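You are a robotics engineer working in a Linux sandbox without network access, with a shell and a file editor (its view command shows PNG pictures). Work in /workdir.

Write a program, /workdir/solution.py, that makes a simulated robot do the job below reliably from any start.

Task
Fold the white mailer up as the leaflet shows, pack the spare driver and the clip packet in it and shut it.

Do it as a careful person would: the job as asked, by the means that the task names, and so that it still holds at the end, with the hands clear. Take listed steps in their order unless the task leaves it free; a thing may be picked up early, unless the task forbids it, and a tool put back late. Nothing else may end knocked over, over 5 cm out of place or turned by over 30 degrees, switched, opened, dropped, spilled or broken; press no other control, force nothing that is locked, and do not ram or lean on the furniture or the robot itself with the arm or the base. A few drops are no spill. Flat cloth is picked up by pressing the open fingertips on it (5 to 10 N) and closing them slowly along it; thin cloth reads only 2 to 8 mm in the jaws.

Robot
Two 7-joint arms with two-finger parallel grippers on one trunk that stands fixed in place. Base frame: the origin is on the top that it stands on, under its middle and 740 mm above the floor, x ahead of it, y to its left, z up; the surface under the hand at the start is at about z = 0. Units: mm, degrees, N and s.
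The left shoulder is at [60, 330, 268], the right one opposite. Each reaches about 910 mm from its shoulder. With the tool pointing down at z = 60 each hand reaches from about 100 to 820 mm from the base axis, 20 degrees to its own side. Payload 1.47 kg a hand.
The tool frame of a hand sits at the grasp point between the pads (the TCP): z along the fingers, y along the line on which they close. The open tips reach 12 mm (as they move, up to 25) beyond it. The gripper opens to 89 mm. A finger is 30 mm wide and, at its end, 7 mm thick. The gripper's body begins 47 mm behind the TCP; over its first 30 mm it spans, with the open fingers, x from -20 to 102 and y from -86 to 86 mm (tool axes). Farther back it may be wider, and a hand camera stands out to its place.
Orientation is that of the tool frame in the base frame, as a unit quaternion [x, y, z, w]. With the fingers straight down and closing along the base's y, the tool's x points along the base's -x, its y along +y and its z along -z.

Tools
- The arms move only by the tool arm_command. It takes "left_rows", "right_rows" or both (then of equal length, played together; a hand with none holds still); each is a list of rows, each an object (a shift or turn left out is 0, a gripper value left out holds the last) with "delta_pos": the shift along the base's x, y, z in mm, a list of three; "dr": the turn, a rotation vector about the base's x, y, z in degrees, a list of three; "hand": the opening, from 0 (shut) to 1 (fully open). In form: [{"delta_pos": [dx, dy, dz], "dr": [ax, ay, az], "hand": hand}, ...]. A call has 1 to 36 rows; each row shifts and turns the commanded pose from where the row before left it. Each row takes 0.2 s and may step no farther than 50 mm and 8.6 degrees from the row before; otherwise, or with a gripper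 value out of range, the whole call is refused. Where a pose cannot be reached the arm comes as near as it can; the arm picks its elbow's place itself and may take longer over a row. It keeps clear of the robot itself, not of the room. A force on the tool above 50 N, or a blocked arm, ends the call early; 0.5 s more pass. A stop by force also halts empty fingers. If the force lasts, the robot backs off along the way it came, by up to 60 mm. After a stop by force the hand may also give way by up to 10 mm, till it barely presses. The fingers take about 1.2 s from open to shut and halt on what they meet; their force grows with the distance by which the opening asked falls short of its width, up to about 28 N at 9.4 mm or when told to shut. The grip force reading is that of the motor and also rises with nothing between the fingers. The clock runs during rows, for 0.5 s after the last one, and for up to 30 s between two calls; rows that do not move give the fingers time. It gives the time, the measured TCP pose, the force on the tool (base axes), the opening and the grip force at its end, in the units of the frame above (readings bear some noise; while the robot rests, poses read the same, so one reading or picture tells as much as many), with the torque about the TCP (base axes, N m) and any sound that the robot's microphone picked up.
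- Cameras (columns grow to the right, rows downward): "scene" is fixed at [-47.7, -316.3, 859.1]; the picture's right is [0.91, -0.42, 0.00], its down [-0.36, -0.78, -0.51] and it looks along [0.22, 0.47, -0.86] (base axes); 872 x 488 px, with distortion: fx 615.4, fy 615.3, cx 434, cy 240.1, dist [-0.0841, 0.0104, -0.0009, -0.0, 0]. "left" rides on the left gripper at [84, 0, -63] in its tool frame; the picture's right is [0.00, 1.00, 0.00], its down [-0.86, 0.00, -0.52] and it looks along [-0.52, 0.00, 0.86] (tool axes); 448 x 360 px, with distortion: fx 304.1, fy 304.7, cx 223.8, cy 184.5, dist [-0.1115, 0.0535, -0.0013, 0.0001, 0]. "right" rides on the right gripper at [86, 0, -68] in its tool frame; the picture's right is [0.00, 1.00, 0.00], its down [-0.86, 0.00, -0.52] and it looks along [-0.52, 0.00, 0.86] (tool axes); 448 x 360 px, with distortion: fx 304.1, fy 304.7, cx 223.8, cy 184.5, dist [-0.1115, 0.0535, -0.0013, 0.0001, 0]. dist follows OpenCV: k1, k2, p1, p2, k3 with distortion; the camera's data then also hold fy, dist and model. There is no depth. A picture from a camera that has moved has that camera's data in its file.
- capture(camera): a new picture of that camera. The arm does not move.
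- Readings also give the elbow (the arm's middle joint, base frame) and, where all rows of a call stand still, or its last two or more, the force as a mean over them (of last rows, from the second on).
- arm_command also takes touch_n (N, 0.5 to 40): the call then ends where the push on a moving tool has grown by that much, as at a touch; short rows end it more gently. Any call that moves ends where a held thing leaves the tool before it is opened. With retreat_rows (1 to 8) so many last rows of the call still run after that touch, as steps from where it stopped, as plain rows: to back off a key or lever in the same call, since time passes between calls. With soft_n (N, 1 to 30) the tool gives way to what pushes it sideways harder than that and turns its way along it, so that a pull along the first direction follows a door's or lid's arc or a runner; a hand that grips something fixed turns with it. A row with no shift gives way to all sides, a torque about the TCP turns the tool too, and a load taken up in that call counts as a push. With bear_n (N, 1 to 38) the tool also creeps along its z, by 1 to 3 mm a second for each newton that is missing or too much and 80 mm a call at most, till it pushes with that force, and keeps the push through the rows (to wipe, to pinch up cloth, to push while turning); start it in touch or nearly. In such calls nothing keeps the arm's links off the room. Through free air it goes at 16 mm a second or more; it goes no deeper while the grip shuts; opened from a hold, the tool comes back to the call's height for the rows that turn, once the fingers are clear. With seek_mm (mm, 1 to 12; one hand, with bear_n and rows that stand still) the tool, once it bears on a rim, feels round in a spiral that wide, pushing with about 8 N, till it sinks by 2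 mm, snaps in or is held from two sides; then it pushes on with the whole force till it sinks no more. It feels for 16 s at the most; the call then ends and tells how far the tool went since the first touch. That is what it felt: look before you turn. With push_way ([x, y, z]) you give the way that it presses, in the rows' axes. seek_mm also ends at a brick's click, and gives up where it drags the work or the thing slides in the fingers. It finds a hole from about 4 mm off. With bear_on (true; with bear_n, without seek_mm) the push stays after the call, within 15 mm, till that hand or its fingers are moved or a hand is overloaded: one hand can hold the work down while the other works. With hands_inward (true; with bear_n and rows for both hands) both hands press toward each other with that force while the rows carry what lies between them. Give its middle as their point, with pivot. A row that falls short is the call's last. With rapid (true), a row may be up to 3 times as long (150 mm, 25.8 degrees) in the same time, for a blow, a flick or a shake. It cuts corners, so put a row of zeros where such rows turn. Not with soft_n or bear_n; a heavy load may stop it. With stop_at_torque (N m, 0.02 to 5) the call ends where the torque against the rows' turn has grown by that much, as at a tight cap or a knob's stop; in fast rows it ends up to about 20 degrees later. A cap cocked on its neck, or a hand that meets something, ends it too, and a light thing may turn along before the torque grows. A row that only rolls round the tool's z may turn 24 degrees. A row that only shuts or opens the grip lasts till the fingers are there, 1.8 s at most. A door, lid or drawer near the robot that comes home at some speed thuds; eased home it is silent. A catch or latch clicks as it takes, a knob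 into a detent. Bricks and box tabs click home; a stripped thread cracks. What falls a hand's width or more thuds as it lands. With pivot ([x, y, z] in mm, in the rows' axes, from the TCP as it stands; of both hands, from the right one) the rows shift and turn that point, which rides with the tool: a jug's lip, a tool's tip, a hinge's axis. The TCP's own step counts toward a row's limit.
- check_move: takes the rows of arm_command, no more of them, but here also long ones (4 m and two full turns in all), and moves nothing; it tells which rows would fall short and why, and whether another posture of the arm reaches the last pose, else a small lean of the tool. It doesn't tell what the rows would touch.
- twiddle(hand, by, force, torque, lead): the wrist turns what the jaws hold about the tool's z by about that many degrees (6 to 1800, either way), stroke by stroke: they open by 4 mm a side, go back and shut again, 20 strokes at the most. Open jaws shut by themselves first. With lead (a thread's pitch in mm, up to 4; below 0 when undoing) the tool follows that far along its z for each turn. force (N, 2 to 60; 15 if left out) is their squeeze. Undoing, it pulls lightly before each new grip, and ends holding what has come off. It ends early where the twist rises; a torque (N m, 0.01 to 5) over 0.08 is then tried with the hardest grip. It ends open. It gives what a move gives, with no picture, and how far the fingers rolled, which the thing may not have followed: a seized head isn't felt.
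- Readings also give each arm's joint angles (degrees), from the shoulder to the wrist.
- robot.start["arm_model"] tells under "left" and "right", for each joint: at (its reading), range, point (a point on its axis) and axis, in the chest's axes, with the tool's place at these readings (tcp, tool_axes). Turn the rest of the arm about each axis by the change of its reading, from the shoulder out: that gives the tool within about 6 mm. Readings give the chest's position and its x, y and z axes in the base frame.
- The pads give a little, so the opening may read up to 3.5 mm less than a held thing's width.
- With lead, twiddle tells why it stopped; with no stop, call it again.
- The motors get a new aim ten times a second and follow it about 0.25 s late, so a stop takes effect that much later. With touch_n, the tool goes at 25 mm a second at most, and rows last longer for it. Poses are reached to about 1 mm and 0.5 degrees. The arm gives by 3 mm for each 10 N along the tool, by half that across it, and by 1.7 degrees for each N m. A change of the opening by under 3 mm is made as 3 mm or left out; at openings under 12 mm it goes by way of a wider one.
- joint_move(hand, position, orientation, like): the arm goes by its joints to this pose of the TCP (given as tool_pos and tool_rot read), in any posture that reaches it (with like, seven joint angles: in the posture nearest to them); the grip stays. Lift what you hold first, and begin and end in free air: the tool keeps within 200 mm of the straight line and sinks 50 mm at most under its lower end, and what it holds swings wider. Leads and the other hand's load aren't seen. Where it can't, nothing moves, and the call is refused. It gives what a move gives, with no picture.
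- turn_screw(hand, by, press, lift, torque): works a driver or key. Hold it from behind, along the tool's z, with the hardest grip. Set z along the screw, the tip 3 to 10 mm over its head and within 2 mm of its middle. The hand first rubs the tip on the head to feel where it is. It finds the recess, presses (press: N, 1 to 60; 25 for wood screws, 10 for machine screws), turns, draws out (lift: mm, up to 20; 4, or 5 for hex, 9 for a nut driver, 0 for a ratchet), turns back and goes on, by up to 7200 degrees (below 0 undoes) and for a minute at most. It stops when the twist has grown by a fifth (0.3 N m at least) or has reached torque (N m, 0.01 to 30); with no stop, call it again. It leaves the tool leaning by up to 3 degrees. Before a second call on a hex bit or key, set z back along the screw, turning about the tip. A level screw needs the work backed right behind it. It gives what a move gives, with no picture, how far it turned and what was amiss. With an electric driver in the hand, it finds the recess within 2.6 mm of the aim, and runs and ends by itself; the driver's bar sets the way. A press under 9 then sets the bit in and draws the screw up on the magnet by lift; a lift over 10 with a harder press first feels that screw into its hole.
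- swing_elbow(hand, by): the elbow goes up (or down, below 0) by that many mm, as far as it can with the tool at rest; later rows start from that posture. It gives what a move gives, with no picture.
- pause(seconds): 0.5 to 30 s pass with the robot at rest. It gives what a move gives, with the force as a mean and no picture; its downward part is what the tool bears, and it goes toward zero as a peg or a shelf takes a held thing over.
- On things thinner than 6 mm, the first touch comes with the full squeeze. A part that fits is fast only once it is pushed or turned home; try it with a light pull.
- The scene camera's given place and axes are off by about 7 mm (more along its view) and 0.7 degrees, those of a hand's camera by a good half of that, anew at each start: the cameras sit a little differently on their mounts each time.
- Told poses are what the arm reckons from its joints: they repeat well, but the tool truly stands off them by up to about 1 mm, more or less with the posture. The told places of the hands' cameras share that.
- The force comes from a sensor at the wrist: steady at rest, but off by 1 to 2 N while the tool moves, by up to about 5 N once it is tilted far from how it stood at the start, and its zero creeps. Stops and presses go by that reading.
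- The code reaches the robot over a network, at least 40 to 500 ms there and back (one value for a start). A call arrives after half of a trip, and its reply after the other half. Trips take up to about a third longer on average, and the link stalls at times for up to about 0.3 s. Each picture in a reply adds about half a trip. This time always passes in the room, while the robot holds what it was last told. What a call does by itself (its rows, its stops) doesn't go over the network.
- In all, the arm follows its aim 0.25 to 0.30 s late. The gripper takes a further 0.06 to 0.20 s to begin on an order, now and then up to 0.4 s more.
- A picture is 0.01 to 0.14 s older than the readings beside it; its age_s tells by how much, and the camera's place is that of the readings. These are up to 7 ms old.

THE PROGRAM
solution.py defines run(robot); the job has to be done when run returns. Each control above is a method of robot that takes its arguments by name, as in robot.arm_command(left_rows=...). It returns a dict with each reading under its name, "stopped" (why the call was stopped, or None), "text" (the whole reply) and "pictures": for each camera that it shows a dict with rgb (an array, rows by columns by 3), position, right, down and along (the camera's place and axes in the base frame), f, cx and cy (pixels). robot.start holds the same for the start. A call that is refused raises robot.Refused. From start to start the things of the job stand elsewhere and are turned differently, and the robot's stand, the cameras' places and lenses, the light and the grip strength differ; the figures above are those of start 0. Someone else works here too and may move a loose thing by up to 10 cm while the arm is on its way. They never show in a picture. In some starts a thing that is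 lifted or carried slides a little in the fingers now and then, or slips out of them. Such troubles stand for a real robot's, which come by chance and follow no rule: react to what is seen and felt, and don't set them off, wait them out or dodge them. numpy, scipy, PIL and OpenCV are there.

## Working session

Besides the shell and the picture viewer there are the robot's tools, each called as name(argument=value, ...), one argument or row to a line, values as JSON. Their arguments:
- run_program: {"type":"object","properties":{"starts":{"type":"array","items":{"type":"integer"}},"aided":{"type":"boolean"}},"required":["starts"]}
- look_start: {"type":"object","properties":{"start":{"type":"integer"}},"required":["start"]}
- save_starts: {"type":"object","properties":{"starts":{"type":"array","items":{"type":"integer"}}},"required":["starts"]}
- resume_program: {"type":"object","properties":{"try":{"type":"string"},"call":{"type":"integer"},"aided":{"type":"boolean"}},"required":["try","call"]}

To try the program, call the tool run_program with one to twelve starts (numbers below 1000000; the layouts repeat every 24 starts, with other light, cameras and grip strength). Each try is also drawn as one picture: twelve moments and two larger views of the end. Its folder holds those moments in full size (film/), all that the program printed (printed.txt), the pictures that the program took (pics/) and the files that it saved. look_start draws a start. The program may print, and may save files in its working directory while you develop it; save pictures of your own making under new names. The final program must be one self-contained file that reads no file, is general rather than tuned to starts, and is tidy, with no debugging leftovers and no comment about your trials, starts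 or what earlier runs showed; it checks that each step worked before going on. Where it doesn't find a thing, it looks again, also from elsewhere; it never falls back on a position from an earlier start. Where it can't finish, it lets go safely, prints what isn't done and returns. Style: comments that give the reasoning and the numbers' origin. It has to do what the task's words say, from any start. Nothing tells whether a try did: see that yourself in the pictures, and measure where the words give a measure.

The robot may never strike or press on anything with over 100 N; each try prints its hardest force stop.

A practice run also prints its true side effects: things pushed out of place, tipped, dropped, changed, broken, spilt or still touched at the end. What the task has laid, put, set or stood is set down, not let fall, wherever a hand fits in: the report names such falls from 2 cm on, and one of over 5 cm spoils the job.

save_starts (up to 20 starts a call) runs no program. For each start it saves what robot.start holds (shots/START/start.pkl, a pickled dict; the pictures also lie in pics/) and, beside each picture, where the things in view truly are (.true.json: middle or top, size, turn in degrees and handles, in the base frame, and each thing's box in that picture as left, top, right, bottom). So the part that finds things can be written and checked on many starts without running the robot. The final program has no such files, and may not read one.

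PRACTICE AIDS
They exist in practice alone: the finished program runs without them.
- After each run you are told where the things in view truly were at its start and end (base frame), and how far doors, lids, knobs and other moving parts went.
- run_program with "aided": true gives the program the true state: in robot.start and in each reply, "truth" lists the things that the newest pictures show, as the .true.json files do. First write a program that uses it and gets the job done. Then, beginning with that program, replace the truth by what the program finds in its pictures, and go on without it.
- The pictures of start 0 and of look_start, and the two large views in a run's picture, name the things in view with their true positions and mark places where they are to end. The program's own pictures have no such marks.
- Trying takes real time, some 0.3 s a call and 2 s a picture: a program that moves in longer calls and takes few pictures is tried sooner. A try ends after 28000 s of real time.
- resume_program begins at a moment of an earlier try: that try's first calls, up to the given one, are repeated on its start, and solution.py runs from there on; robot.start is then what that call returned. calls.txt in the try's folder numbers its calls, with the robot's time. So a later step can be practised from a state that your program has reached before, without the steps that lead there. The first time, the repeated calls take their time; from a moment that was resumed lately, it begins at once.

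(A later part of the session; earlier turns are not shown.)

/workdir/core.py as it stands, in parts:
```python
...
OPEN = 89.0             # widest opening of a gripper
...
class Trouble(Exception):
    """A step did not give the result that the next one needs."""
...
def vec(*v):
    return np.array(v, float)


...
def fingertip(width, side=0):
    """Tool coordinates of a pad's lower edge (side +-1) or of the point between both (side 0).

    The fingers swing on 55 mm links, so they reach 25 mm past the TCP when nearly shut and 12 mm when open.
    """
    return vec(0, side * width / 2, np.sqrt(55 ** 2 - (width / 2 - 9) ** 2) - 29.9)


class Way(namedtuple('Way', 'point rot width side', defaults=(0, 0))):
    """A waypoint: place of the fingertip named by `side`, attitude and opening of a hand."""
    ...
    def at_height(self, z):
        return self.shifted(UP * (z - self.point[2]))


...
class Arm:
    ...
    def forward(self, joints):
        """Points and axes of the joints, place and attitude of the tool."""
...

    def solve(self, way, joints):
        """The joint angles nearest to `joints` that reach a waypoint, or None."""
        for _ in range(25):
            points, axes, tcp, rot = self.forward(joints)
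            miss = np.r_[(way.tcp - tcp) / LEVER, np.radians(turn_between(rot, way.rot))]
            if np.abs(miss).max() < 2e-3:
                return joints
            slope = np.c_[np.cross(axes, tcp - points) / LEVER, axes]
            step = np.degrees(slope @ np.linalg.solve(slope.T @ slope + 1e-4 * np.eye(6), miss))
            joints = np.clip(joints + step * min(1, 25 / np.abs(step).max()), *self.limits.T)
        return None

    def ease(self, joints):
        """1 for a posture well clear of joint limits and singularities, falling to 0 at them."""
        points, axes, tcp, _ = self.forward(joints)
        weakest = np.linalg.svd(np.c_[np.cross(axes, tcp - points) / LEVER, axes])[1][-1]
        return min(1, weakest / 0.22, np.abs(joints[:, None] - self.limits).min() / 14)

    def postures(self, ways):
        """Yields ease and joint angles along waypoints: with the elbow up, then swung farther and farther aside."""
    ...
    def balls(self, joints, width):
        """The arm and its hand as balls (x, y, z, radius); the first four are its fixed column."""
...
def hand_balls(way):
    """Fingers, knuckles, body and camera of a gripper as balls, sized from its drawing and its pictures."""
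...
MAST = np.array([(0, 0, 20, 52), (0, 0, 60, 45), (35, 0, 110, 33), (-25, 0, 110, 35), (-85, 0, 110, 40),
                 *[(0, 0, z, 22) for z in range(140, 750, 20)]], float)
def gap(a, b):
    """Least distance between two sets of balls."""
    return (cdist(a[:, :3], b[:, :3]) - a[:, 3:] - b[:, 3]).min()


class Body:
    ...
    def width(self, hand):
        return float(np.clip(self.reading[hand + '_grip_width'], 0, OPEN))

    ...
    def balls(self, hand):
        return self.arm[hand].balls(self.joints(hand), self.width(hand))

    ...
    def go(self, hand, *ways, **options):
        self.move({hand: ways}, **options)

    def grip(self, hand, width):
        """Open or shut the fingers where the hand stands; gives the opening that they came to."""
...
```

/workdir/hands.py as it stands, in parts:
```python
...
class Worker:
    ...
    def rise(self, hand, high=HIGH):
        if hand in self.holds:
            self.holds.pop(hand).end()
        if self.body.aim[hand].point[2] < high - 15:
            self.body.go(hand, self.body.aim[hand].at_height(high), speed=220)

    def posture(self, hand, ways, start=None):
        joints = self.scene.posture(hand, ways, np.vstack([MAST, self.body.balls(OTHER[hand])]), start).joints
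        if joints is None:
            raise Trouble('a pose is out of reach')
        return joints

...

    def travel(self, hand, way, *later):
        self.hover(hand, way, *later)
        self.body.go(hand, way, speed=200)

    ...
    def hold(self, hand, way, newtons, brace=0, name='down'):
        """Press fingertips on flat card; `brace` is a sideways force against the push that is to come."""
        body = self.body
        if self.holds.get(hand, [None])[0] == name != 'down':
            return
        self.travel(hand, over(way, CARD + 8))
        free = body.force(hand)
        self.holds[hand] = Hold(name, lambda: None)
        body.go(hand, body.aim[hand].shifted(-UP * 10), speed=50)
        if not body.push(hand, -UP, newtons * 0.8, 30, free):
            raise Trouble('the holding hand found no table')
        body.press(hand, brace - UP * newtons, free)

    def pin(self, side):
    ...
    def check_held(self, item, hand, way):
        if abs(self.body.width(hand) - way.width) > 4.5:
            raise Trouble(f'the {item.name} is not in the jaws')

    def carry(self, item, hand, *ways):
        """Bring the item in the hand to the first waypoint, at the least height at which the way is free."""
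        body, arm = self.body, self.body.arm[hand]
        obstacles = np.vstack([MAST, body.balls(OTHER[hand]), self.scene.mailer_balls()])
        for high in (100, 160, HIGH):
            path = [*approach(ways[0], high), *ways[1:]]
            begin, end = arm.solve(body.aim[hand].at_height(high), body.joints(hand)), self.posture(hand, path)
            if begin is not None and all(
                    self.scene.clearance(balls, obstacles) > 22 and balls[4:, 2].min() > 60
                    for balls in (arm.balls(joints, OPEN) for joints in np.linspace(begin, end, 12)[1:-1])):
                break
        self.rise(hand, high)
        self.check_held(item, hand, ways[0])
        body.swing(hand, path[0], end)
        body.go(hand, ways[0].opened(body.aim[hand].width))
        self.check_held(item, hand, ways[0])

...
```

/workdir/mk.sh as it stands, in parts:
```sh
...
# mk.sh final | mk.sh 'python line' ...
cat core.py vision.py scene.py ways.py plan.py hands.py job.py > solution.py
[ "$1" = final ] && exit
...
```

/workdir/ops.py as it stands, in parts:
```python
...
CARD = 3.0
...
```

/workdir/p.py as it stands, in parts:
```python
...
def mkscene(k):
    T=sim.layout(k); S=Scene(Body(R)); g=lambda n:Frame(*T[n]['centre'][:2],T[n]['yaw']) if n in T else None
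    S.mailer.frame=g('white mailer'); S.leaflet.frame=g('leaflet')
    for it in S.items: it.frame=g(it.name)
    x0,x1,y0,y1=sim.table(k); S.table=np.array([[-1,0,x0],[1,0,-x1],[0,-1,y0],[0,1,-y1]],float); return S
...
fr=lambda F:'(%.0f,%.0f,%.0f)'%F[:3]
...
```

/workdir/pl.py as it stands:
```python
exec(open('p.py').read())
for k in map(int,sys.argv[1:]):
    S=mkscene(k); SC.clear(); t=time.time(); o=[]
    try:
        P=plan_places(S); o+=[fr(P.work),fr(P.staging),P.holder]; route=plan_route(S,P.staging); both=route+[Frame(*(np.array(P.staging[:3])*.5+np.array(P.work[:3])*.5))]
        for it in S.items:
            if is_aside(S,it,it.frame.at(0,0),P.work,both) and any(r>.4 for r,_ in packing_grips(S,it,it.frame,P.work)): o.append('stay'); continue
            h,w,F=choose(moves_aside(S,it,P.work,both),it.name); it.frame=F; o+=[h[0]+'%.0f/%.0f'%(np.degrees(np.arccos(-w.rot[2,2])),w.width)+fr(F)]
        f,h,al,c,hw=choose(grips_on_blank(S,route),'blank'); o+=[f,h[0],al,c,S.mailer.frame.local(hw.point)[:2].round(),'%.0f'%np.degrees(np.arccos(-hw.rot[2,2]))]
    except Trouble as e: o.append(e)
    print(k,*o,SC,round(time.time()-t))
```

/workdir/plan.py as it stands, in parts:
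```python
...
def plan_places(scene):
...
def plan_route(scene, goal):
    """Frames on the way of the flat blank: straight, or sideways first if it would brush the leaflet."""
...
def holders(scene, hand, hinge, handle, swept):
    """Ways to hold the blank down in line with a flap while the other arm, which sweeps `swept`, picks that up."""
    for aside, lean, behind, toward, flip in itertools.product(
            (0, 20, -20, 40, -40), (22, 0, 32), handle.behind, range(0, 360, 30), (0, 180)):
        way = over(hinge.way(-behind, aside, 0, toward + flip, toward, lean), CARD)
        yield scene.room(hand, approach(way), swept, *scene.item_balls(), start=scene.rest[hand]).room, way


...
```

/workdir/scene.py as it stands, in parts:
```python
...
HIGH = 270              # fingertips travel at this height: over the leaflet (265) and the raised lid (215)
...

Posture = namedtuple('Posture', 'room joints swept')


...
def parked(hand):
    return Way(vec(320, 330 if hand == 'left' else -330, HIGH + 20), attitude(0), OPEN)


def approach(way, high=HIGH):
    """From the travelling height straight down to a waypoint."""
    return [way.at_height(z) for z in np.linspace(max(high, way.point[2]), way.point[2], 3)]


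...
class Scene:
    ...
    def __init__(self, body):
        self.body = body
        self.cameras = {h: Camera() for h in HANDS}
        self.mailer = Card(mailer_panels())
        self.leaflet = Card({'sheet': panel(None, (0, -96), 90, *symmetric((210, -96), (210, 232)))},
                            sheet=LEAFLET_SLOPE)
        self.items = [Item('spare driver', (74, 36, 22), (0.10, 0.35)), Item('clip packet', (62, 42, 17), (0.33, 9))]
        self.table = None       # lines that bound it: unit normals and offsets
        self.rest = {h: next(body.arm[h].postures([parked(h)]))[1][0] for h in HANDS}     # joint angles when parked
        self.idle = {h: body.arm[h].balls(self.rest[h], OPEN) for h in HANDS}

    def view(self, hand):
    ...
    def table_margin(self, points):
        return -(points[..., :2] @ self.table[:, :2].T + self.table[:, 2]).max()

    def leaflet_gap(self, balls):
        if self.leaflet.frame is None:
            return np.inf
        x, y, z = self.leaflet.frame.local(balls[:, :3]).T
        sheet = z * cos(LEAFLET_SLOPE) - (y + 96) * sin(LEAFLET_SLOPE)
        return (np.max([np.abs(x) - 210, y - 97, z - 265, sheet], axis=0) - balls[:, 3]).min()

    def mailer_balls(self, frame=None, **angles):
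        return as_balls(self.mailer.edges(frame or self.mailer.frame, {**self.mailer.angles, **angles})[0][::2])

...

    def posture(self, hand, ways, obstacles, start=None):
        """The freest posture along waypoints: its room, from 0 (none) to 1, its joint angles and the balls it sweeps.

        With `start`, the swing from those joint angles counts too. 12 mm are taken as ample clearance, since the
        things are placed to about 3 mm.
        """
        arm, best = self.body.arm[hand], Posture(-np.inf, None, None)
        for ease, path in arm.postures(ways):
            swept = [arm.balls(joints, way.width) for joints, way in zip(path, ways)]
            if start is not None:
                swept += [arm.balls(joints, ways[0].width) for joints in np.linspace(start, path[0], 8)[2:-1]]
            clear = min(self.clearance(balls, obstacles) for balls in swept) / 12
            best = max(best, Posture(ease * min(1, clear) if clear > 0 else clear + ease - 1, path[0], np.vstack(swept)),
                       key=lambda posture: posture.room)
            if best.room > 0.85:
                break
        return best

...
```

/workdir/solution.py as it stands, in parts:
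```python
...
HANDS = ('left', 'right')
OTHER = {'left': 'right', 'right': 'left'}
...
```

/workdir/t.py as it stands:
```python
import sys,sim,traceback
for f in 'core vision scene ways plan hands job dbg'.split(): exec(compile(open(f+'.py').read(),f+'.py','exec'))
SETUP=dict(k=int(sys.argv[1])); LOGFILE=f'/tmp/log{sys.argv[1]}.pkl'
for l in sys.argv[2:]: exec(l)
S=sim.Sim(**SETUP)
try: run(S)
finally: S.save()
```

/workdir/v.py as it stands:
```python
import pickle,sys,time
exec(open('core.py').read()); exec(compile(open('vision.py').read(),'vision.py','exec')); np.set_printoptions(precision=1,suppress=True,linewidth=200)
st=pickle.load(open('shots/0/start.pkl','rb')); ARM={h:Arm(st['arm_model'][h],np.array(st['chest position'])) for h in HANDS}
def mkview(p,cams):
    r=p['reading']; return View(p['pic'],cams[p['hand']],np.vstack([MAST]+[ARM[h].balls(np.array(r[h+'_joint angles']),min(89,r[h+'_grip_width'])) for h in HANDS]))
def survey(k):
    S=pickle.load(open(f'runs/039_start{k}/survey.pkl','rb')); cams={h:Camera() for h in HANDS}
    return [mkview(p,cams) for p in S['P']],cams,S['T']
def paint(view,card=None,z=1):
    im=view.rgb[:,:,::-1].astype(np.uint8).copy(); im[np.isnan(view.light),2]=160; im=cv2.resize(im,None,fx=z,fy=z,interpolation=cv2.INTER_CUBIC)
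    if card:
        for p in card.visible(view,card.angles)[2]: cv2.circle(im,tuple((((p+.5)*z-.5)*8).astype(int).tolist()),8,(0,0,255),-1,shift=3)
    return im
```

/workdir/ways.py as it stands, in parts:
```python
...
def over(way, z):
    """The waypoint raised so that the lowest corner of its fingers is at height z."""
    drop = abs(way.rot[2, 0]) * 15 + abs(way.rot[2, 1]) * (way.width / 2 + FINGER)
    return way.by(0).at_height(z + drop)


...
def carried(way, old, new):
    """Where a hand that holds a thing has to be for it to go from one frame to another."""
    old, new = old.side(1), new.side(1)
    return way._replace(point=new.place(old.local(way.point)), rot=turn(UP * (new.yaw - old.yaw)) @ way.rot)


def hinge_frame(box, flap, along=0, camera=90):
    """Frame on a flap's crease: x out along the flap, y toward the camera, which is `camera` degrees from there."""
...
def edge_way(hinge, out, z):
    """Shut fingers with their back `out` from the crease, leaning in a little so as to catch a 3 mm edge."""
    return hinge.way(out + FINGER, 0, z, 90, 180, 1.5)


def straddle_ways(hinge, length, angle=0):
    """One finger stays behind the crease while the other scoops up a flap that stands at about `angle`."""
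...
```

```bash
cd /workdir && wc sim.py lay.py lg.py v.py mont.py && cat lay.py lg.py mont.py && grep -n "def \|^class " sim.py && grep -n -A22 "def joint_move" sim.py
```

```text
  203  1181 18129 sim.py
   16    82  1177 lay.py
   23   107  1425 lg.py
   13    50   992 v.py
   18   104  1102 mont.py
  273  1524 22825 total
import sim,numpy as np,cv2
from core import *
ims=[]
for k in range(24):
    T=sim.layout(k); im=np.full((300,250,3),255,np.uint8); P=lambda p:np.c_[(p[:,0]+120)*.27,150-p[:,1]*.22*1.227].astype(np.int32)
    for y in(330,-330): cv2.circle(im,tuple(P(np.array([[60,y]]))[0].tolist()),17,(0,0,0),1)
    cv2.circle(im,tuple(P(np.array([[0,0]]))[0].tolist()),14,(0,0,0),-1)
    for n,c in(('leaflet',(0,0,255)),('spare driver',(255,0,0)),('clip packet',(0,160,0))):
        if n in T:
            t=T[n]; F=Frame(*t['centre'][:2],t['yaw']); a,b=t['size'][0]/2,t['size'][1]/2
            cv2.polylines(im,[P(F.place(np.array([[x,y,0] for x,y in sim.rect(-a,a,-b,b)])))],True,c,1)
    t=T['white mailer']; F=Frame(*t['centre'][:2],t['yaw'])
    for G,c,pan in((Frame(297,0,-90),(200,200,200),[p for p in sim.PAN if 'lid' not in p[0] and 'back' not in p[0] and 'tuck' not in p[0]]),(F,(0,100,160),sim.PAN)):
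      for p in pan: cv2.polylines(im,[P(G.place(np.array([[x,y,0] for x,y in p[5][0]])))],True,c,1)
    cv2.putText(im,str(k),(200,20),0,.6,(0,0,0),2); im[:,-1]=0; im[-1]=0; ims.append(im)
cv2.imwrite('pics/lay.png',np.vstack([np.hstack(ims[i:i+6]) for i in range(0,24,6)]))
"""lg.py RUN[/START] from:to[:step] [hands] : compact listing of a try's log"""
import sys,glob,pickle,os
from core import *
def load(r):
    if r.startswith('m'): return pickle.load(open(f'/tmp/log{r[1:]}.pkl','rb'))
    a=r.split('/'); return pickle.load(open(glob.glob(f"runs/{a[0]}_start{a[1] if a[1:] else '*'}/log.pkl")[0],'rb'))
ab=lambda n:''.join(x[0] for x in n.split())
def listing(D,sl,hands='lr'):
    last={}; w0=None; f=lambda v:' '.join('%.0f'%x for x in v).replace('-0','0')
    for e in D['log'][sl]:
        T=e['truth']; m=T['white mailer']; F=Frame(m[0],m[1],m[3]); r=e['r']; o=[e['n']]; w='/'.join(e['where'].split('/')[-2:])
        if 'left_tool_pos' not in r: print(e['n'],'picture'); continue
        if w!=w0: o.append(w); w0=w
        for h in HANDS:
            p=np.array(r[h+'_tool_pos'])+Rotation.from_quat(r[h+'_tool_rot']).as_matrix()@fingertip(max(0,r[h+'_grip_width']))
            if h[0] in hands and p[2]<240: o.append(f"{h[0].upper()}({f(F.local(p))})f({f(F.local(r[h+'_contact_force']+F.at(0,0)))})w{r[h+'_grip_width']:.0f}")
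        for n,v in T.items():
            if np.abs(np.array(v)-last.get(n,0)).max()>1.5: last[n]=np.array(v); o.append(f"{ab(n)}={f(np.ravel(v))}")
        print(*o,e['extra'][:120])
if __name__=='__main__':
    a=[int(x) if x else None for x in sys.argv[2].split(':')]
    if a[0] and a[0]>0: a[0]-=1
    listing(load(sys.argv[1]),slice(*a),*sys.argv[3:])
import sys,glob,cv2,numpy as np,os
# mont.py [run] [skip] [scale] : montage of the pictures the program took
run=sys.argv[1] if len(sys.argv)>1 and sys.argv[1]!='-' else sorted(glob.glob('runs/*'),key=os.path.getmtime)[-1]
if not os.path.isdir(run): run=glob.glob(f'runs/{run}*')[0]
sel=sys.argv[2] if len(sys.argv)>2 else ':'
H=int(sys.argv[3]) if len(sys.argv)>3 else 400
fs=[f for f in sorted(glob.glob(run+'/pics/*.png')) if '/000_' not in f]
fs=eval('fs['+sel+']') if ':' in sel else [fs[int(i)] for i in sel.split(',')]
ims=[]
for f in fs:
    im=cv2.imread(f); im=cv2.resize(im,None,fx=H/im.shape[0],fy=H/im.shape[0],interpolation=cv2.INTER_CUBIC if H>im.shape[0] else cv2.INTER_AREA)
    cv2.putText(im,os.path.basename(f)[:-4],(5,18),0,.6,(0,255,255),2); ims.append(im)
W=1500; rows=[[]]
for im in ims:
    if rows[-1] and sum(i.shape[1] for i in rows[-1])+im.shape[1]>W: rows.append([])
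    rows[-1].append(im)
rows=[np.hstack(r) for r in rows]; W=max(r.shape[1] for r in rows)
cv2.imwrite('pics/m.png',np.vstack([np.pad(r,((0,0),(0,W-r.shape[1]),(0,0))) for r in rows])); print(run,len(fs))
5:def rect(x0,x1,y0,y1): return [(x0,y0),(x1,y0),(x1,y1),(x0,y1)]
19:def layout(k):
26:def table(k):
29:def hand_xml(h):
37:def build(box,items):
41:    def body(p):
54:class Refused(Exception): pass
55:class Sim:
57:    def __init__(s,k=0,box=None,angles={},items=None,hands={}):
78:    def width(s,h): a=s.hadr[h]; return 1e3*(s.d.qpos[a+7]+s.d.qpos[a+9])
79:    def drive(s,h,p,R,w):
87:    def tick(s):
111:    def run(s,t,old=None):
119:    def force(s,h): a=s.hadr[h]; return 2800*(s.d.qpos[a:a+3]-s.m.qpos_spring[a:a+3])
120:    def pose(s,h): b=s.d.body(h); return b.xpos*1e3,b.xmat.reshape(3,3).copy()
121:    def note(s,n,v,lim):
123:    def check(s):
131:    def reply(s,text='',stopped=None):
140:    def arm_command(s,left_rows=None,right_rows=None,**kw):
160:    def pause(s,seconds): s.run(seconds); return s.reply()
161:    def joint_move(s,hand,position,orientation,like=None):
167:    def capture(s,camera):
182:    def report(s):
184:    def draw(s,tag,az=-50,el=25,size=370,span=330,at=(0,0,70)):
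201:    def save(s):
161:    def joint_move(s,hand,position,orientation,like=None):
162-        R=Rotation.from_quat(orientation).as_matrix(); q0=s.q[hand]; q1=np.array(like)
163-        for t in np.arange(1,9)/8:
164-            old={h:list(s.cmd[h]) for h in HANDS}; s.q[hand]=q0+(q1-q0)*t
165-            s.cmd[hand][:2]=s.arm[hand].forward(s.q[hand])[2:] if t<1 else (np.array(position),R); s.run(.1,old); s.check()
166-        s.run(.3); return s.reply()
167-    def capture(s,camera):
168-        if camera=='scene': return {'pictures':{camera:None},'truth':s.reply()['truth']}
169-        p,R=s.pose(camera); eye=p+R@vec(85,0,-65); A=R@np.array([[0,1,0],[-.857,0,-.515],[-.515,0,.857]]).T; m,d=s.m,s.d
170-        v,u=np.mgrid[:360,:448]; D=np.stack([(u-224)/304,(v-184)/304,1+0*u],-1).reshape(-1,3)@A.T; D/=np.linalg.norm(D,axis=1)[:,None]
171-        G=np.zeros(len(D),np.int32); L=np.zeros(len(D)); m.geom_group[s.fg['left']+s.fg['right']]=3; grp=np.array([1,1,1,0,0,0],np.uint8)
172-        try: mujoco.mj_multiRay(m,d,eye/1e3,D.ravel(),grp,1,-1,G,L,len(D),5)
173-        except TypeError: mujoco.mj_multiRay(m,d,eye/1e3,D.ravel(),grp,1,-1,G,L,None,len(D),5)
174-        P=eye+D*L[:,None]*1e3; x0,x1,y0,y1=s.tab; im=np.tile(vec(150,135,110),(len(D),1)); im[(G==0)&(P[:,0]>x0)&(P[:,0]<x1)&(P[:,1]>y0)&(P[:,1]<y1)]=110,89,70
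175-        for g in set(G)-{0,-1}:
176-            k=G==g; n=s.gn[g]; b=m.geom_bodyid[g]; M=d.xmat[b].reshape(3,3); z=(P[k]-d.xpos[b]*1e3)@M[:,2]
177-            im[k]=(40,110,70) if n=='clip packet' else (215,212,205) if n=='spare driver' else np.where((abs(z-1.5)<1.45)[:,None],vec(80,65,50),vec(215,208,197)*(.8+.2*abs(M[2,2])))
178-        o=s.leaf.local(eye)+vec(0,96,0); E=s.leaf.local(eye+D)-s.leaf.local(eye); n=vec(0,-sin(54),cos(54)); t=-(o@n)/(E@n); Q=o+E*t[:,None]
179-        im[(t>0)&((t<L*1e3)|(L<0))&(abs(Q[:,0])<210)&(Q[:,2]>0)&(Q[:,2]<265)]=200,192,175
180-        rgb=np.clip(cv2.GaussianBlur(im.reshape(360,448,3),(0,0),.8)+np.random.randn(360,448,3)*1.5,0,255).astype(np.uint8)
181-        return {'pictures':{camera:dict(rgb=rgb,position=eye,right=A[:,0],down=A[:,1],along=A[:,2],f=304.,cx=224.,cy=184.)},'truth':s.reply()['truth']}
182-    def report(s):
183-        t=' '.join(f'{n}:{f:.0f}' if f>2 else f'{n}:{f:.1f}' for n,f in sorted(s.touch.items()) if f>.5 and not ('.pad' in n and f>15))+''.join(f' !{n}={v:.0f}' for n,v in s.warn.items()); s.touch={}; s.warn={}; return t
```

```bash
cd /workdir && python3 lay.py && sed -n 19,28p sim.py && sed -n 121,130p sim.py
```

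```text
Traceback (most recent call last):
  File "/workdir/lay.py", line 10, in <module>
    t=T[n]; F=Frame(*t['centre'][:2],t['yaw']); a,b=t['size'][0]/2,t['size'][1]/2
                                                    ~^^^^^^^^
KeyError: 'size'
```

View /workdir/pics/lay.png

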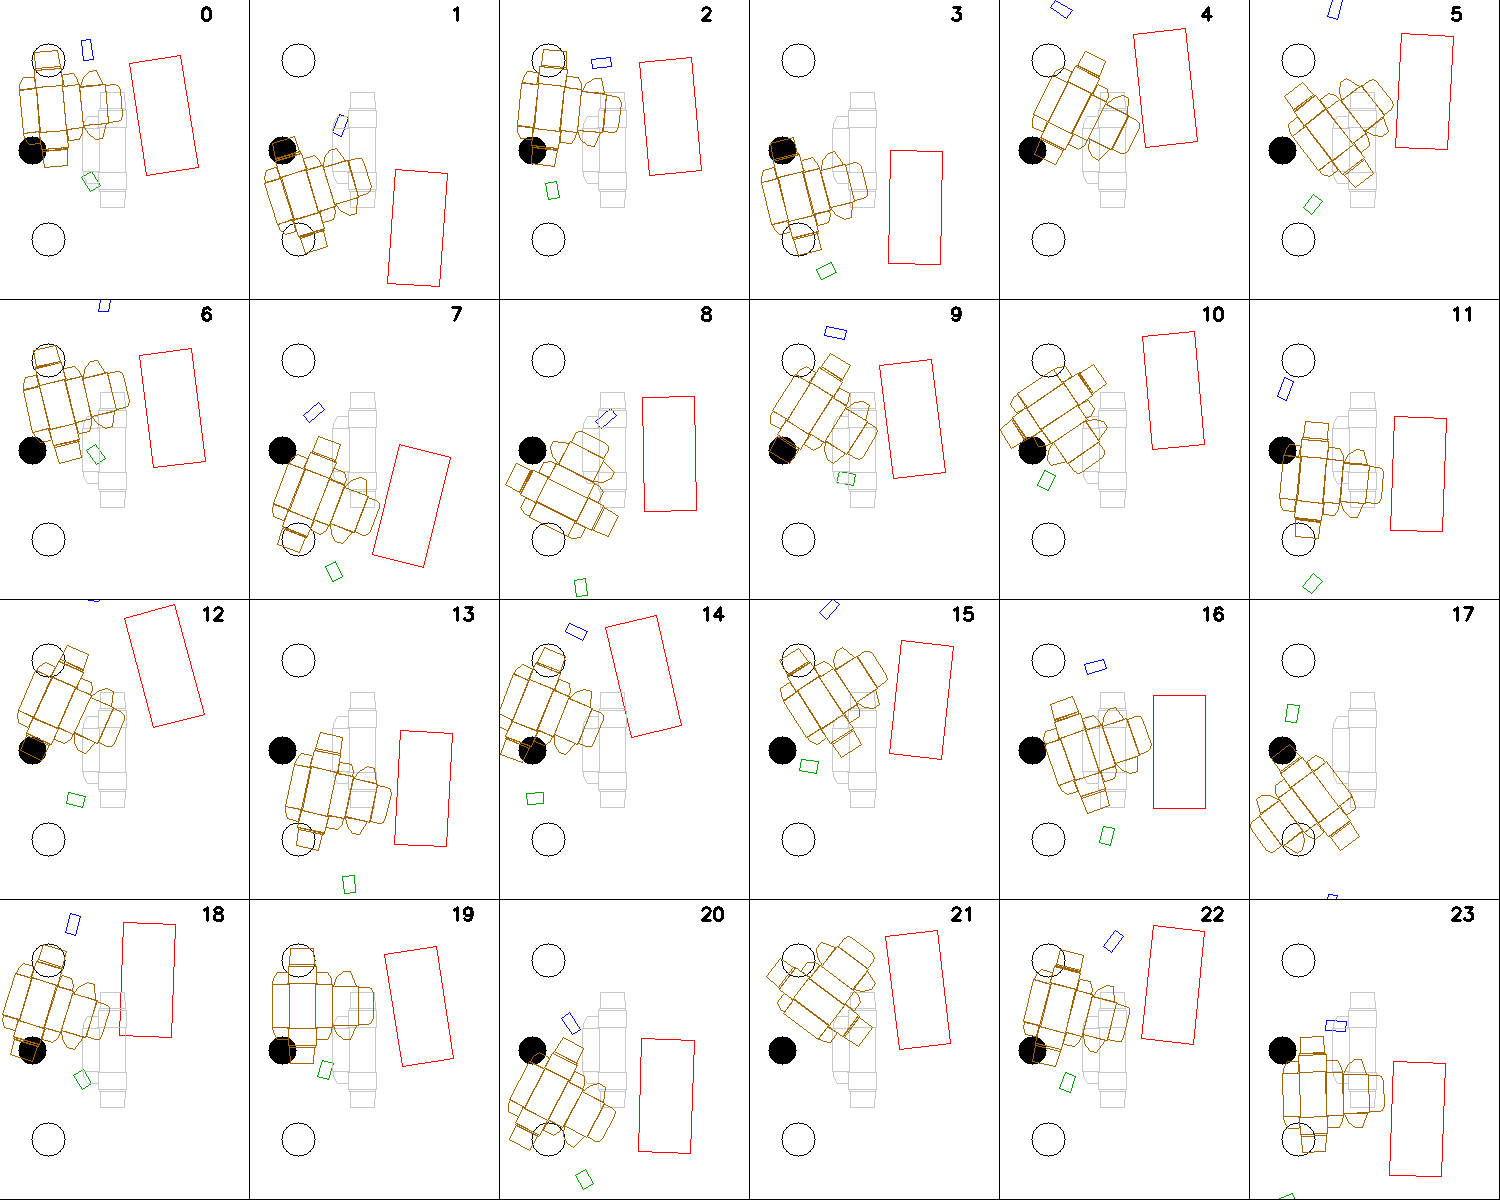

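```bash
cd /workdir && export OMP_NUM_THREADS=1 OPENBLAS_NUM_THREADS=1 && cat > x.py <<'E'
exec(open('p.py').read())
for k in map(int,sys.argv[1:]):
    S=mkscene(k); P=plan_places(S); route=plan_route(S,P.staging); blank=S.mailer.frame
    for it in S.items: it.frame=None
    print(k,fr(blank),fr(P.staging))
    for flap, handle in HANDLES.items():
        for along, hand, camera in itertools.product(handle.offsets, HANDS, (90, -90)):
            hinge = hinge_frame(blank, flap, along, camera)
            ways = straddle_ways(hinge, handle.length, 0)[1:]
            ways[:-1] = edge_way(hinge, handle.length + 8, 0), ways[0]
            if S.table_margin(ways[0].point) < 5: continue
            low=list(ways); ways[:1] = approach(ways[0])
            room, _, swept = S.room(hand, ways)
            if room<.25: continue
            r2=S.room(hand, ways+[carried(ways[-1], blank, f) for f in route], S.idle[OTHER[hand]]).room
            lowswept=S.room(hand,low).swept; best=np.zeros(3)-9
            for aside, lean, behind, toward, flip in itertools.product((0,20,-20), (22, 0, 32), handle.behind, range(0, 360, 30), (0, 180)):
                way = over(hinge.way(-behind, aside, 0, toward + flip, toward, lean), CARD)
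                a=S.room(OTHER[hand],[way],lowswept).room
                b=S.room(OTHER[hand],approach(way),swept).room if a>.25 else 0
                c=S.room(OTHER[hand],approach(way),swept,start=S.rest[OTHER[hand]]).room if b>.25 else 0
                best=np.maximum(best,[a,b,c])
            print('  ',flap,along,hand[0],camera,'%.2f %.2f'%(room,r2),(best*100).round())
E
(timeout 550 python3 x.py 7 14 > /tmp/a &  timeout 550 python3 x.py 20 18 >/tmp/b; wait); cat /tmp/a /tmp/b
```

```text
7 (99,-165,-111) (155,0,-90)
   ('inner', -1) 0 l -90 1.00 0.16 [100. 100. 100.]
   ('inner', -1) 0 r -90 1.00 1.00 [90.  0.  0.]
14 (3,166,-112) (203,-277,-50)
   tuck 0 l 90 0.95 0.28 [95.  0.  0.]
   tuck 0 l -90 0.95 0.95 [95.  0.  0.]
   tuck 0 r 90 1.00 1.00 [75. 62.  0.]
   tuck 30 l 90 0.73 0.43 [95.  0.  0.]
   tuck 30 l -90 0.73 0.73 [95.  0.  0.]
   tuck 30 r 90 1.00 1.00 [63. 62.  0.]
   tuck -30 l 90 1.00 0.40 [72.  0.  0.]
   tuck -30 l -90 1.00 1.00 [72.  0.  0.]
   tuck -30 r 90 1.00 1.00 [87. 81.  0.]
20 (52,-164,-118) (155,50,-90)
   tuck 0 l 90 0.31 0.00 [60.  0.  0.]
   tuck 0 l -90 0.31 0.00 [60.  0.  0.]
   tuck 30 l 90 0.73 0.00 [90.  0.  0.]
   tuck 30 l -90 0.73 0.00 [90.  0.  0.]
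   ('inner', -1) 0 l -90 1.00 -inf [100. 100.  76.]
   ('inner', -1) 0 r -90 1.00 1.00 [95. 95.  0.]
18 (21,174,-107) (203,-277,-50)
   tuck 0 l 90 0.84 0.45 [95. 16.  0.]
   tuck 0 l -90 0.84 0.84 [95.  0.  0.]
   tuck 0 r 90 1.00 1.00 [84. 82.  0.]
   tuck 0 r -90 0.32 0.32 [84. 77.  0.]
   tuck 30 l 90 0.64 0.49 [100.   0.   0.]
   tuck 30 l -90 0.64 0.64 [100.   0.   0.]
   tuck 30 r 90 1.00 0.88 [85. 48.  0.]
   tuck 30 r -90 0.48 0.48 [85. 40.  0.]
   tuck -30 l 90 1.00 0.26 [95.  0.  0.]
   tuck -30 l -90 1.00 1.00 [95.  0.  0.]
   tuck -30 r 90 1.00 1.00 [72. 67.  0.]
```

```bash
cd /workdir && export OMP_NUM_THREADS=1 OPENBLAS_NUM_THREADS=1 && cat > ed.py <<'E'
def sub(f,a,b,n=1):
    s=open(f).read(); assert s.count(a)==n,(f,s.count(a),a[:60]); open(f,'w').write(s.replace(a,b))
def between(f,a,b,new):
    s=open(f).read(); assert s.count(a)==1,(f,s.count(a),a); i=s.index(a); j=s.index(b,i+1) if b else len(s); open(f,'w').write(s[:i]+new+s[j:])
E
python3 - <<'E'
from ed import *
between('scene.py','    def posture(self, hand, ways, obstacles, start=None):',None,'''    def posture(self, hand, ways, obstacles):
        """The freest posture along waypoints: its room, from 0 (none) to 1, its joint angles and the balls it sweeps."""
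        arm, best = self.body.arm[hand], Posture(-np.inf, None, None)
        for ease, path in arm.postures(ways):
            swept = [arm.balls(joints, way.width) for joints, way in zip(path, ways)]
            clear = min(self.clearance(balls, obstacles) for balls in swept) / AMPLE
            room = ease * min(1, clear) if clear > 0 else clear + ease - 1
            if room > best.room:
                best = Posture(room, path[0], np.vstack(swept))
            if room > 0.85:
                break
        return best

    def room(self, hand, ways, *obstacles):
        """The same for a motion that is only planned; most are ruled out quickly by the gripper alone."""
        obstacles = np.vstack([MAST, self.idle[OTHER[hand]][:4], *obstacles])
        gripper = np.vstack([hand_balls(way) for way in ways])
        if min(gap(gripper, obstacles), gap(gripper, self.idle[hand][:4]), self.leaflet_gap(gripper)) < 2:
            return Posture(0, None, None)
        return self.posture(hand, ways, obstacles)

    def swings_clear(self, hand, start, end, obstacles, margin):
        """Whether an arm clears everything by `margin` on the straight way between two postures.

        The robot goes that way only if the tool stays within 200 mm of a straight line and sinks 50 mm at most.
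        """
        arm = self.body.arm[hand]
        path = np.linspace(start, end, int(np.abs(end - start) @ ARM_LEVERS / 40) + 3)
        tools = np.array([arm.forward(joints)[2] for joints in path])
        line = np.linspace(tools[0], tools[-1], 20)
        return (cdist(tools, line).min(axis=1).max() < 190 and tools[:, 2].min() > line[:, 2].min() - 40
                and all(self.clearance(arm.balls(joints, self.body.width(hand)), obstacles) >= margin
                        for joints in path))

    def swing_route(self, hand, start, end, obstacles, tries):
        """Postures to swing through: the end alone, or after one of `tries` that are drawn ever farther afield."""
        arm, chance = self.body.arm[hand], np.random.default_rng(0)

        def clearance(joints):
            return self.clearance(arm.balls(joints, self.body.width(hand)), obstacles)

        margin = min(2 * AMPLE, clearance(start), clearance(end)) - 4
        if self.swings_clear(hand, start, end, obstacles, margin):
            return [end]
        for spread in np.linspace(8, 45, tries):
            via = start + (end - start) * chance.random(7) + chance.normal(0, spread, 7)
            if (arm.ease(via) > 0.3 and clearance(via) > margin
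                    and all(self.swings_clear(hand, via, other, obstacles, margin) for other in (start, end))):
                return [via, end]
        return None
''')
sub('scene.py','''        self.rest = {h: next(body.arm[h].postures([parked(h)]))[1][0] for h in HANDS}     # joint angles when parked
        self.idle = {h: body.arm[h].balls(self.rest[h], OPEN) for h in HANDS}
''','''        self.idle = {h: arm.balls(next(arm.postures([parked(h)]))[1][0], OPEN) for h, arm in body.arm.items()}
''')
sub('scene.py','''
Posture = namedtuple''','''AMPLE = 12              # clearance that is safe, since the things are placed to about 3 mm
ARM_LEVERS = vec(7, 8, 6, 7, 4, 5, 2)       # mm that the hand goes, at most, for one degree of each joint

Posture = namedtuple''')
sub('core.py','np.abs(joints[:, None] - self.limits).min() / 14','((joints[:, None] - self.limits) * (1, -1)).min() / 14')
sub('core.py','''    def solve(self, way, joints):''','''    def way(self, joints, width):
        _, _, tcp, rot = self.forward(joints)
        return Way(tcp + rot @ fingertip(width), rot, width)

    def solve(self, way, joints):''')
between('hands.py','    def posture(self, hand, ways, start=None):','    def travel(','''    def posture(self, hand, ways):
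        joints = self.scene.posture(hand, ways, np.vstack([MAST, self.body.balls(OTHER[hand])])).joints
        if joints is None:
            raise Trouble('a pose is out of reach')
        return joints

    def obstacles(self, hand):
        return np.vstack([MAST, self.body.balls(OTHER[hand]), *([self.scene.mailer_balls()] if self.mailer.frame else [])])

    def swing(self, hand, way, joints):
        body = self.body
        route = self.scene.swing_route(hand, body.joints(hand), joints, self.obstacles(hand), 1500)
        if route is None:
            raise Trouble(f'the {hand} arm has no free way')
        for via in route[:-1]:
            body.swing(hand, body.arm[hand].way(via, 0), via)
        body.swing(hand, way, joints)

    def hover(self, hand, way, *later):
        """Go high above a waypoint, in a posture that also serves for the later ones."""
        self.rise(hand)
        if abs(self.body.aim[hand].width - way.width) > 1:
            self.body.grip(hand, way.width)
        ways = [*approach(way), *later]
        self.swing(hand, ways[0], self.posture(hand, ways))

''')
between('hands.py','        body, arm = self.body, self.body.arm[hand]\n        obstacles','        body.go(hand, ways[0].opened','''        body = self.body
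        for high in (100, 160, HIGH):
            path = [*approach(ways[0], high), *ways[1:]]
            begin = body.arm[hand].solve(body.aim[hand].at_height(high), body.joints(hand))
            end = self.posture(hand, path)
            if begin is not None and self.scene.swings_clear(hand, begin, end, self.obstacles(hand), 2 * AMPLE):
                break
        self.rise(hand, high)
        self.check_held(item, hand, ways[0])
        self.swing(hand, path[0], end)
''')
sub('plan.py',', start=scene.rest[hand])',')')
E
(timeout 550 python3 pl.py 7 14 12 > /tmp/a &  timeout 550 python3 pl.py 20 18 21 >/tmp/b; wait); cat /tmp/a /tmp/b; python3 t.py 0 TRUE_TRACK=True ATTEMPTS=1 LAST=3
```

```text
7 (305,0,-90) (155,0,-90) -1 r14/36(460,160,0) stay ('inner', -1) r 0 -90 [ 39. -40.] 32 [0.53, 0.73, 1.0, 0.9] 2
14 (295,-200,-50) (203,-277,-50) -1 l28/74(200,540,90) l14/42(460,0,225) tuck r 30 90 [ 10. 131.] 32 [0.37, 1.0, 0.95, 0.72, 0.88] 26
12 (305,0,-90) (155,0,-90) 1 stay l14/42(460,-220,90) tuck r 0 90 [ 20. 131.] 32 [0.53, 0.73, 1.0, 0.78] 3
20 (305,0,-90) (155,50,-90) 1 l14/36(320,300,0) stay ('inner', -1) r 0 -90 [39.  0.] 32 [0.53, 0.85, 1.0, 0.9] 3
18 (295,-200,-50) (203,-277,-50) -1 l28/36(200,540,0) l14/42(480,-20,225) tuck r 0 90 [ 20. 131.] 32 [0.37, 1.0, 1.0, 0.77, 0.82] 17
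21 (305,0,-90) (155,0,-90) 1 stay l14/42(460,-160,45) ('inner', 1) l 0 90 [ 11. -40.] 32 [0.53, 0.73, 0.97, 0.49] 5
0 #24 15s (70 152 -85) plan [295   0 -90] [145. -50. -90.] -1 -1
       
1 #94 89s (136 -48 -90) tf=54
       L.finger~t:4 L.finger~tf:19 L.wrist~R.finger:21 L.wrist~R.knuckle:37 R.finger~l:26 !arms=-23
2 #126 141s (283 2 -90) bw=51 llw=15 l=32 tf=-6
       L.block~llw:10 L.finger~b:36 L.finger~liw:25 L.finger~lwt:15 L.pad~b:0.7 L.pad~liw:5
Could not fold up the back wall: the back wall stands at only 51 degrees.
Not done: fold up the back wall
end #131 146s (283 2 -90) 39
```

```bash
cd /workdir && python3 lg.py m0 62:126 | cut -c1-190
```

```text
62 swing/swing wm=70 152 0 -85 0 sd=300 419 11 180 0 cp=320 -300 8 180 0 l=486 128 133 -81 0 
63 hover/grip 
64 swing/swing 
65 hold/travel R(40 131 17)f(0 0 0)w-0 
66 draw_blank/hold R(40 131 9)f(0 0 6)w0 
67 hold/push R(40 131 9)f(0 0 19)w-0 
68 hold/press R(40 131 8)f(0 -4 24)w-0 
69 picture
70 draw_blank/pry L(0 276 10)f(0 0 0)w0 R(40 131 8)f(0 -3 24)w-0 
71 L(0 276 1)f(0 0 0)w0 R(40 131 8)f(0 -3 24)w-0 
72 pry/push L(0 276 0)f(0 0 0)w-0 R(40 131 8)f(0 -3 24)w-0 
73 L(0 276 0)f(0 0 3)w-0 R(40 131 8)f(0 -3 24)w-0 
74 draw_blank/pry L(0 268 0)f(0 3 0)w-0 R(40 131 8)f(0 -3 24)w-0 
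75 pry/push L(0 268 0)f(0 5 0)w-1 R(40 131 8)f(0 -3 24)w-0 
76 L(0 267 0)f(0 7 0)w-1 R(40 131 8)f(0 -3 24)w-0 
77 pry/press L(0 266 0)f(-1 11 1)w-2 R(40 131 8)f(0 -3 24)w-0 
78 L(-2 266 0)f(-1 13 1)w-2 R(39 131 8)f(0 -3 24)w-0 
79 draw_blank/pry L(2 241 48)f(-2 10 12)w-2 R(41 131 8)f(0 -5 24)w-0 tf=59 
80 L(4 275 60)f(0 0 0)w0 R(41 131 8)f(0 -5 24)w-0 tf=29 
81 draw_blank/take_flap L(3 231 8)f(0 0 0)w71 R(41 131 8)f(0 -5 24)w-0 
82 L(3 206 29)f(0 2 2)w20 R(41 131 8)f(0 -4 24)w-0 tf=81 
83 pinch/grip L(-1 207 29)f(1 3 0)w3 R(39 132 8)f(0 -4 24)w-0 tf=90 
84 fetch/draw_blank L(0 206 34)f(1 3 -1)w3 R(39 132 9)f(0 -4 25)w-0 l=3 tf=87 
85 hover/rise L(1 206 35)f(0 0 0)w2 wm=68 153 0 -85 0 
86 hover/grip L(1 206 35)f(0 0 1)w2 l=1 tf=89 
87 swing/swing L(1 206 35)f(0 0 1)w3 
88 fetch/draw_blank L(2 207 37)f(0 -1 7)w3 wm=142 -48 0 -90 0 
89 L(2 241 35)f(0 0 0)w26 tf=54 wm=136 -48 0 -90 0 
90 hover/rise 
91 hover/grip 
92 swing/swing 
93 
94 picture
95 hover/grip 
96 swing/swing 
97 hover/grip 
98 swing/swing 
99 hold/travel L(-66 -12 12)f(0 0 0)w-0 
100 fold_back/hold L(-66 -12 4)f(0 0 5)w-0 
101 hold/push L(-66 -12 4)f(0 0 15)w-0 
102 hold/press L(-66 -12 4)f(0 0 19)w-0 
103 fold_back/take_flap L(-66 -12 4)f(0 0 19)w-0 R(30 225 24)f(0 0 0)w56 
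104 L(-66 -12 4)f(0 0 19)w-0 R(30 208 28)f(0 2 1)w20 tf=80 
105 pinch/grip L(-66 -12 4)f(0 0 19)w0 R(29 207 29)f(0 -1 1)w3 tf=90 
106 fold_back L(-66 -11 4)f(2 1 19)w0 R(29 55 190)f(-2 1 -4)w2 bw=87 tf=2 
107 fold_back/wait L(-66 -11 4)f(2 1 19)w0 R(29 55 191)f(0 1 0)w3 
108 fold_back L(-66 -11 4)f(2 1 19)w0 R(30 138 164)f(1 0 1)w3 bw=56 tf=34 
109 L(-130 -11 160)f(0 0 0)w0 R(30 139 164)f(0 0 0)w3 
110 L(-81 -164 160)f(0 0 0)w0 R(31 144 164)f(0 0 0)w1 bw=53 tf=36 wm=288 1 1 -90 0 
111 hover/rise R(31 144 164)f(0 0 0)w2 
112 hover/grip R(32 145 164)f(0 0 0)w2 
113 swing/swing R(32 147 164)f(0 0 0)w2 tf=39 wm=285 2 1 -90 1 
114 hold/travel L(-168 7 11)f(0 0 0)w60 R(32 149 164)f(0 0 0)w2 bw=51 wm=283 2 1 -90 1 
115 pin/hold L(-168 8 3)f(0 0 5)w60 R(32 150 164)f(0 0 0)w2 low=-2 
116 hold/push L(-168 8 3)f(0 1 23)w60 R(32 150 164)f(0 0 0)w2 
117 hold/press L(-168 8 2)f(0 0 29)w60 R(32 150 164)f(0 0 0)w3 
118 fold_back L(-168 8 2)f(0 -1 29)w60 R(32 -23 171)f(-1 3 2)w3 bw=86 l=50 tf=-39 llw=-38 
119 L(-168 7 2)f(0 0 29)w60 R(32 -76 132)f(0 -1 1)w2 bw=110 tf=-53 llw=-44 
120 fold_back/wait L(-168 7 2)f(0 0 29)w60 R(32 -76 132)f(0 -1 2)w2 l=53 llw=-20 
121 fold_back L(-168 7 2)f(0 0 29)w60 R(32 88 189)f(-1 0 1)w3 bw=49 l=43 tf=-1 llw=15 
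122 fold_back/grip L(-168 7 2)f(0 0 29)w60 R(32 88 192)f(0 0 0)w60 bw=51 l=32 tf=-6 
123 hover/rise L(-168 7 2)f(0 0 29)w60 
124 hover/grip L(-168 7 2)f(0 0 29)w60 
125 swing/swing L(-168 7 2)f(0 0 29)w60 
126 picture
```

```bash
cd /workdir && grep -n "^def \|^    def " old/ops_proven.py | cut -c1-110 | tr '\n' ';' ; echo; grep -A9 "def pin" old/ops_proven.py; grep -A32 "def crease_back" old/ops_proven.py | head -34
```

```text
14:def travel(b, hand, way, *more, high=HIGH):;23:def rise(b, hand, high=HIGH):;28:def over(way, z):;34:def hold(b, hand, way, newtons, brace=0):;43:def flap_way(hinge, out, z, lean=7, width=40):;47:def edge_way(hinge, out, z):;51:def pry(b, hand, hinge, length, load=14):;76:def take_flap(b, hand, hinge, length):;83:def hinge_frame(box, x, y, out, camera):;90:def carried(way, old, new):;96:def raise_back(b, box, work):;113:def pin_side(b, box):;117:def crease_back(b, box, flat):;119:    def arc(a):;131:def park(b, hand):;136:def pry_front(b, box):;146:def crease_front(b, box):;158:def fold_ears(b, box):;175:def swung(way, pivot, rotvec):;180:def draw_wall(b, box, s):;190:def stand_walls(b, box):;202:def raise_side(b, box):;213:def side_way(box, x, y, z, width=0, out=0, forward=18, pad=None):;219:def roll_side(b, box):;221:    def at(x, z, width=30, out=0, forward=18, pad=180):;229:def latch_side(b, box):;243:def leave_side(b, box):;248:def clamp_side(b, box):;255:def fold_wing(b, box):;267:def unclamp_side(b, box):;273:def lid_point(box, x, lid, tuck, along, off=0):;280:def bend_tuck(b, box):;291:def close_lid(b, box):;293:    def at(lid, tuck, front, rear=None, width=0):;310:def pack(b, box, item, size, x):;
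def pin_side(b, box):
    hold(b, SIDE_HAND[box.mirror], box.way(170, -5, 0, 0, 90, 0, 60), 30)


def crease_back(b, box, flat):
    hand = SIDE_HAND[-box.mirror]
    def arc(a):
        hinge = flat.point - UP * 28 + (WALL + LID) * (heading(box.bearing(90)) * (cos(a) - 1) + UP * sin(a))
        lean = turn(heading(box.yaw) * max(0, a - 104) * 0.5)
        return flat._replace(point=hinge + lean @ UP * 28 - heading(box.bearing(90)) * max(0, a - 90) * 0.1, rot=lean @ flat.rot)
def crease_back(b, box, flat):
    hand = SIDE_HAND[-box.mirror]
    def arc(a):
        hinge = flat.point - UP * 28 + (WALL + LID) * (heading(box.bearing(90)) * (cos(a) - 1) + UP * sin(a))
        lean = turn(heading(box.yaw) * max(0, a - 104) * 0.5)
        return flat._replace(point=hinge + lean @ UP * 28 - heading(box.bearing(90)) * max(0, a - 90) * 0.1, rot=lean @ flat.rot)
    b.go(hand, *map(arc, range(64, 121, 8)), speed=120)
    for a in (128, 136, 141):
        b.go(hand, arc(a)); show(b, a)
    b.wait(20); show(b, 'held', draw={})
    b.go(hand, *map(arc, range(136, 79, -8)), speed=120); show(b, 'returned')
    b.grip(hand, 60); b.go(hand, b.aim[hand].at_height(HIGH)); show(b, 'opened')


def park(b, hand):
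    rise(b, hand)
    b.swing(hand, Way(b.arm[hand].shoulder * vec(0, 1, 0) + vec(320, 0, HIGH + 20), attitude(0), b.aim[hand].width))


def pry_front(b, box):
    hand, helper = SIDE_HAND[-box.mirror], SIDE_HAND[box.mirror]
    hinge = hinge_frame(box, -32, -HALF_WIDTH, -90, 180)
    park(b, hand)
    hold(b, helper, box.way(-30, 6, 0, 5, 30, 16), 28, heading(box.bearing(-90)) * 6)
    show(b, 'hold', draw={})
    hinge = pry(b, hand, hinge, WALL)
    show(b, 'let go', draw={})


def crease_front(b, box):
    hand = SIDE_HAND[-box.mirror]
    at = lambda y, z: box.way(-32, y, z, 180)
    b.go(hand, at(-128, 80), at(-128, 10), at(-118, 14), at(-100, 28), at(-60, 40), speed=90)
```

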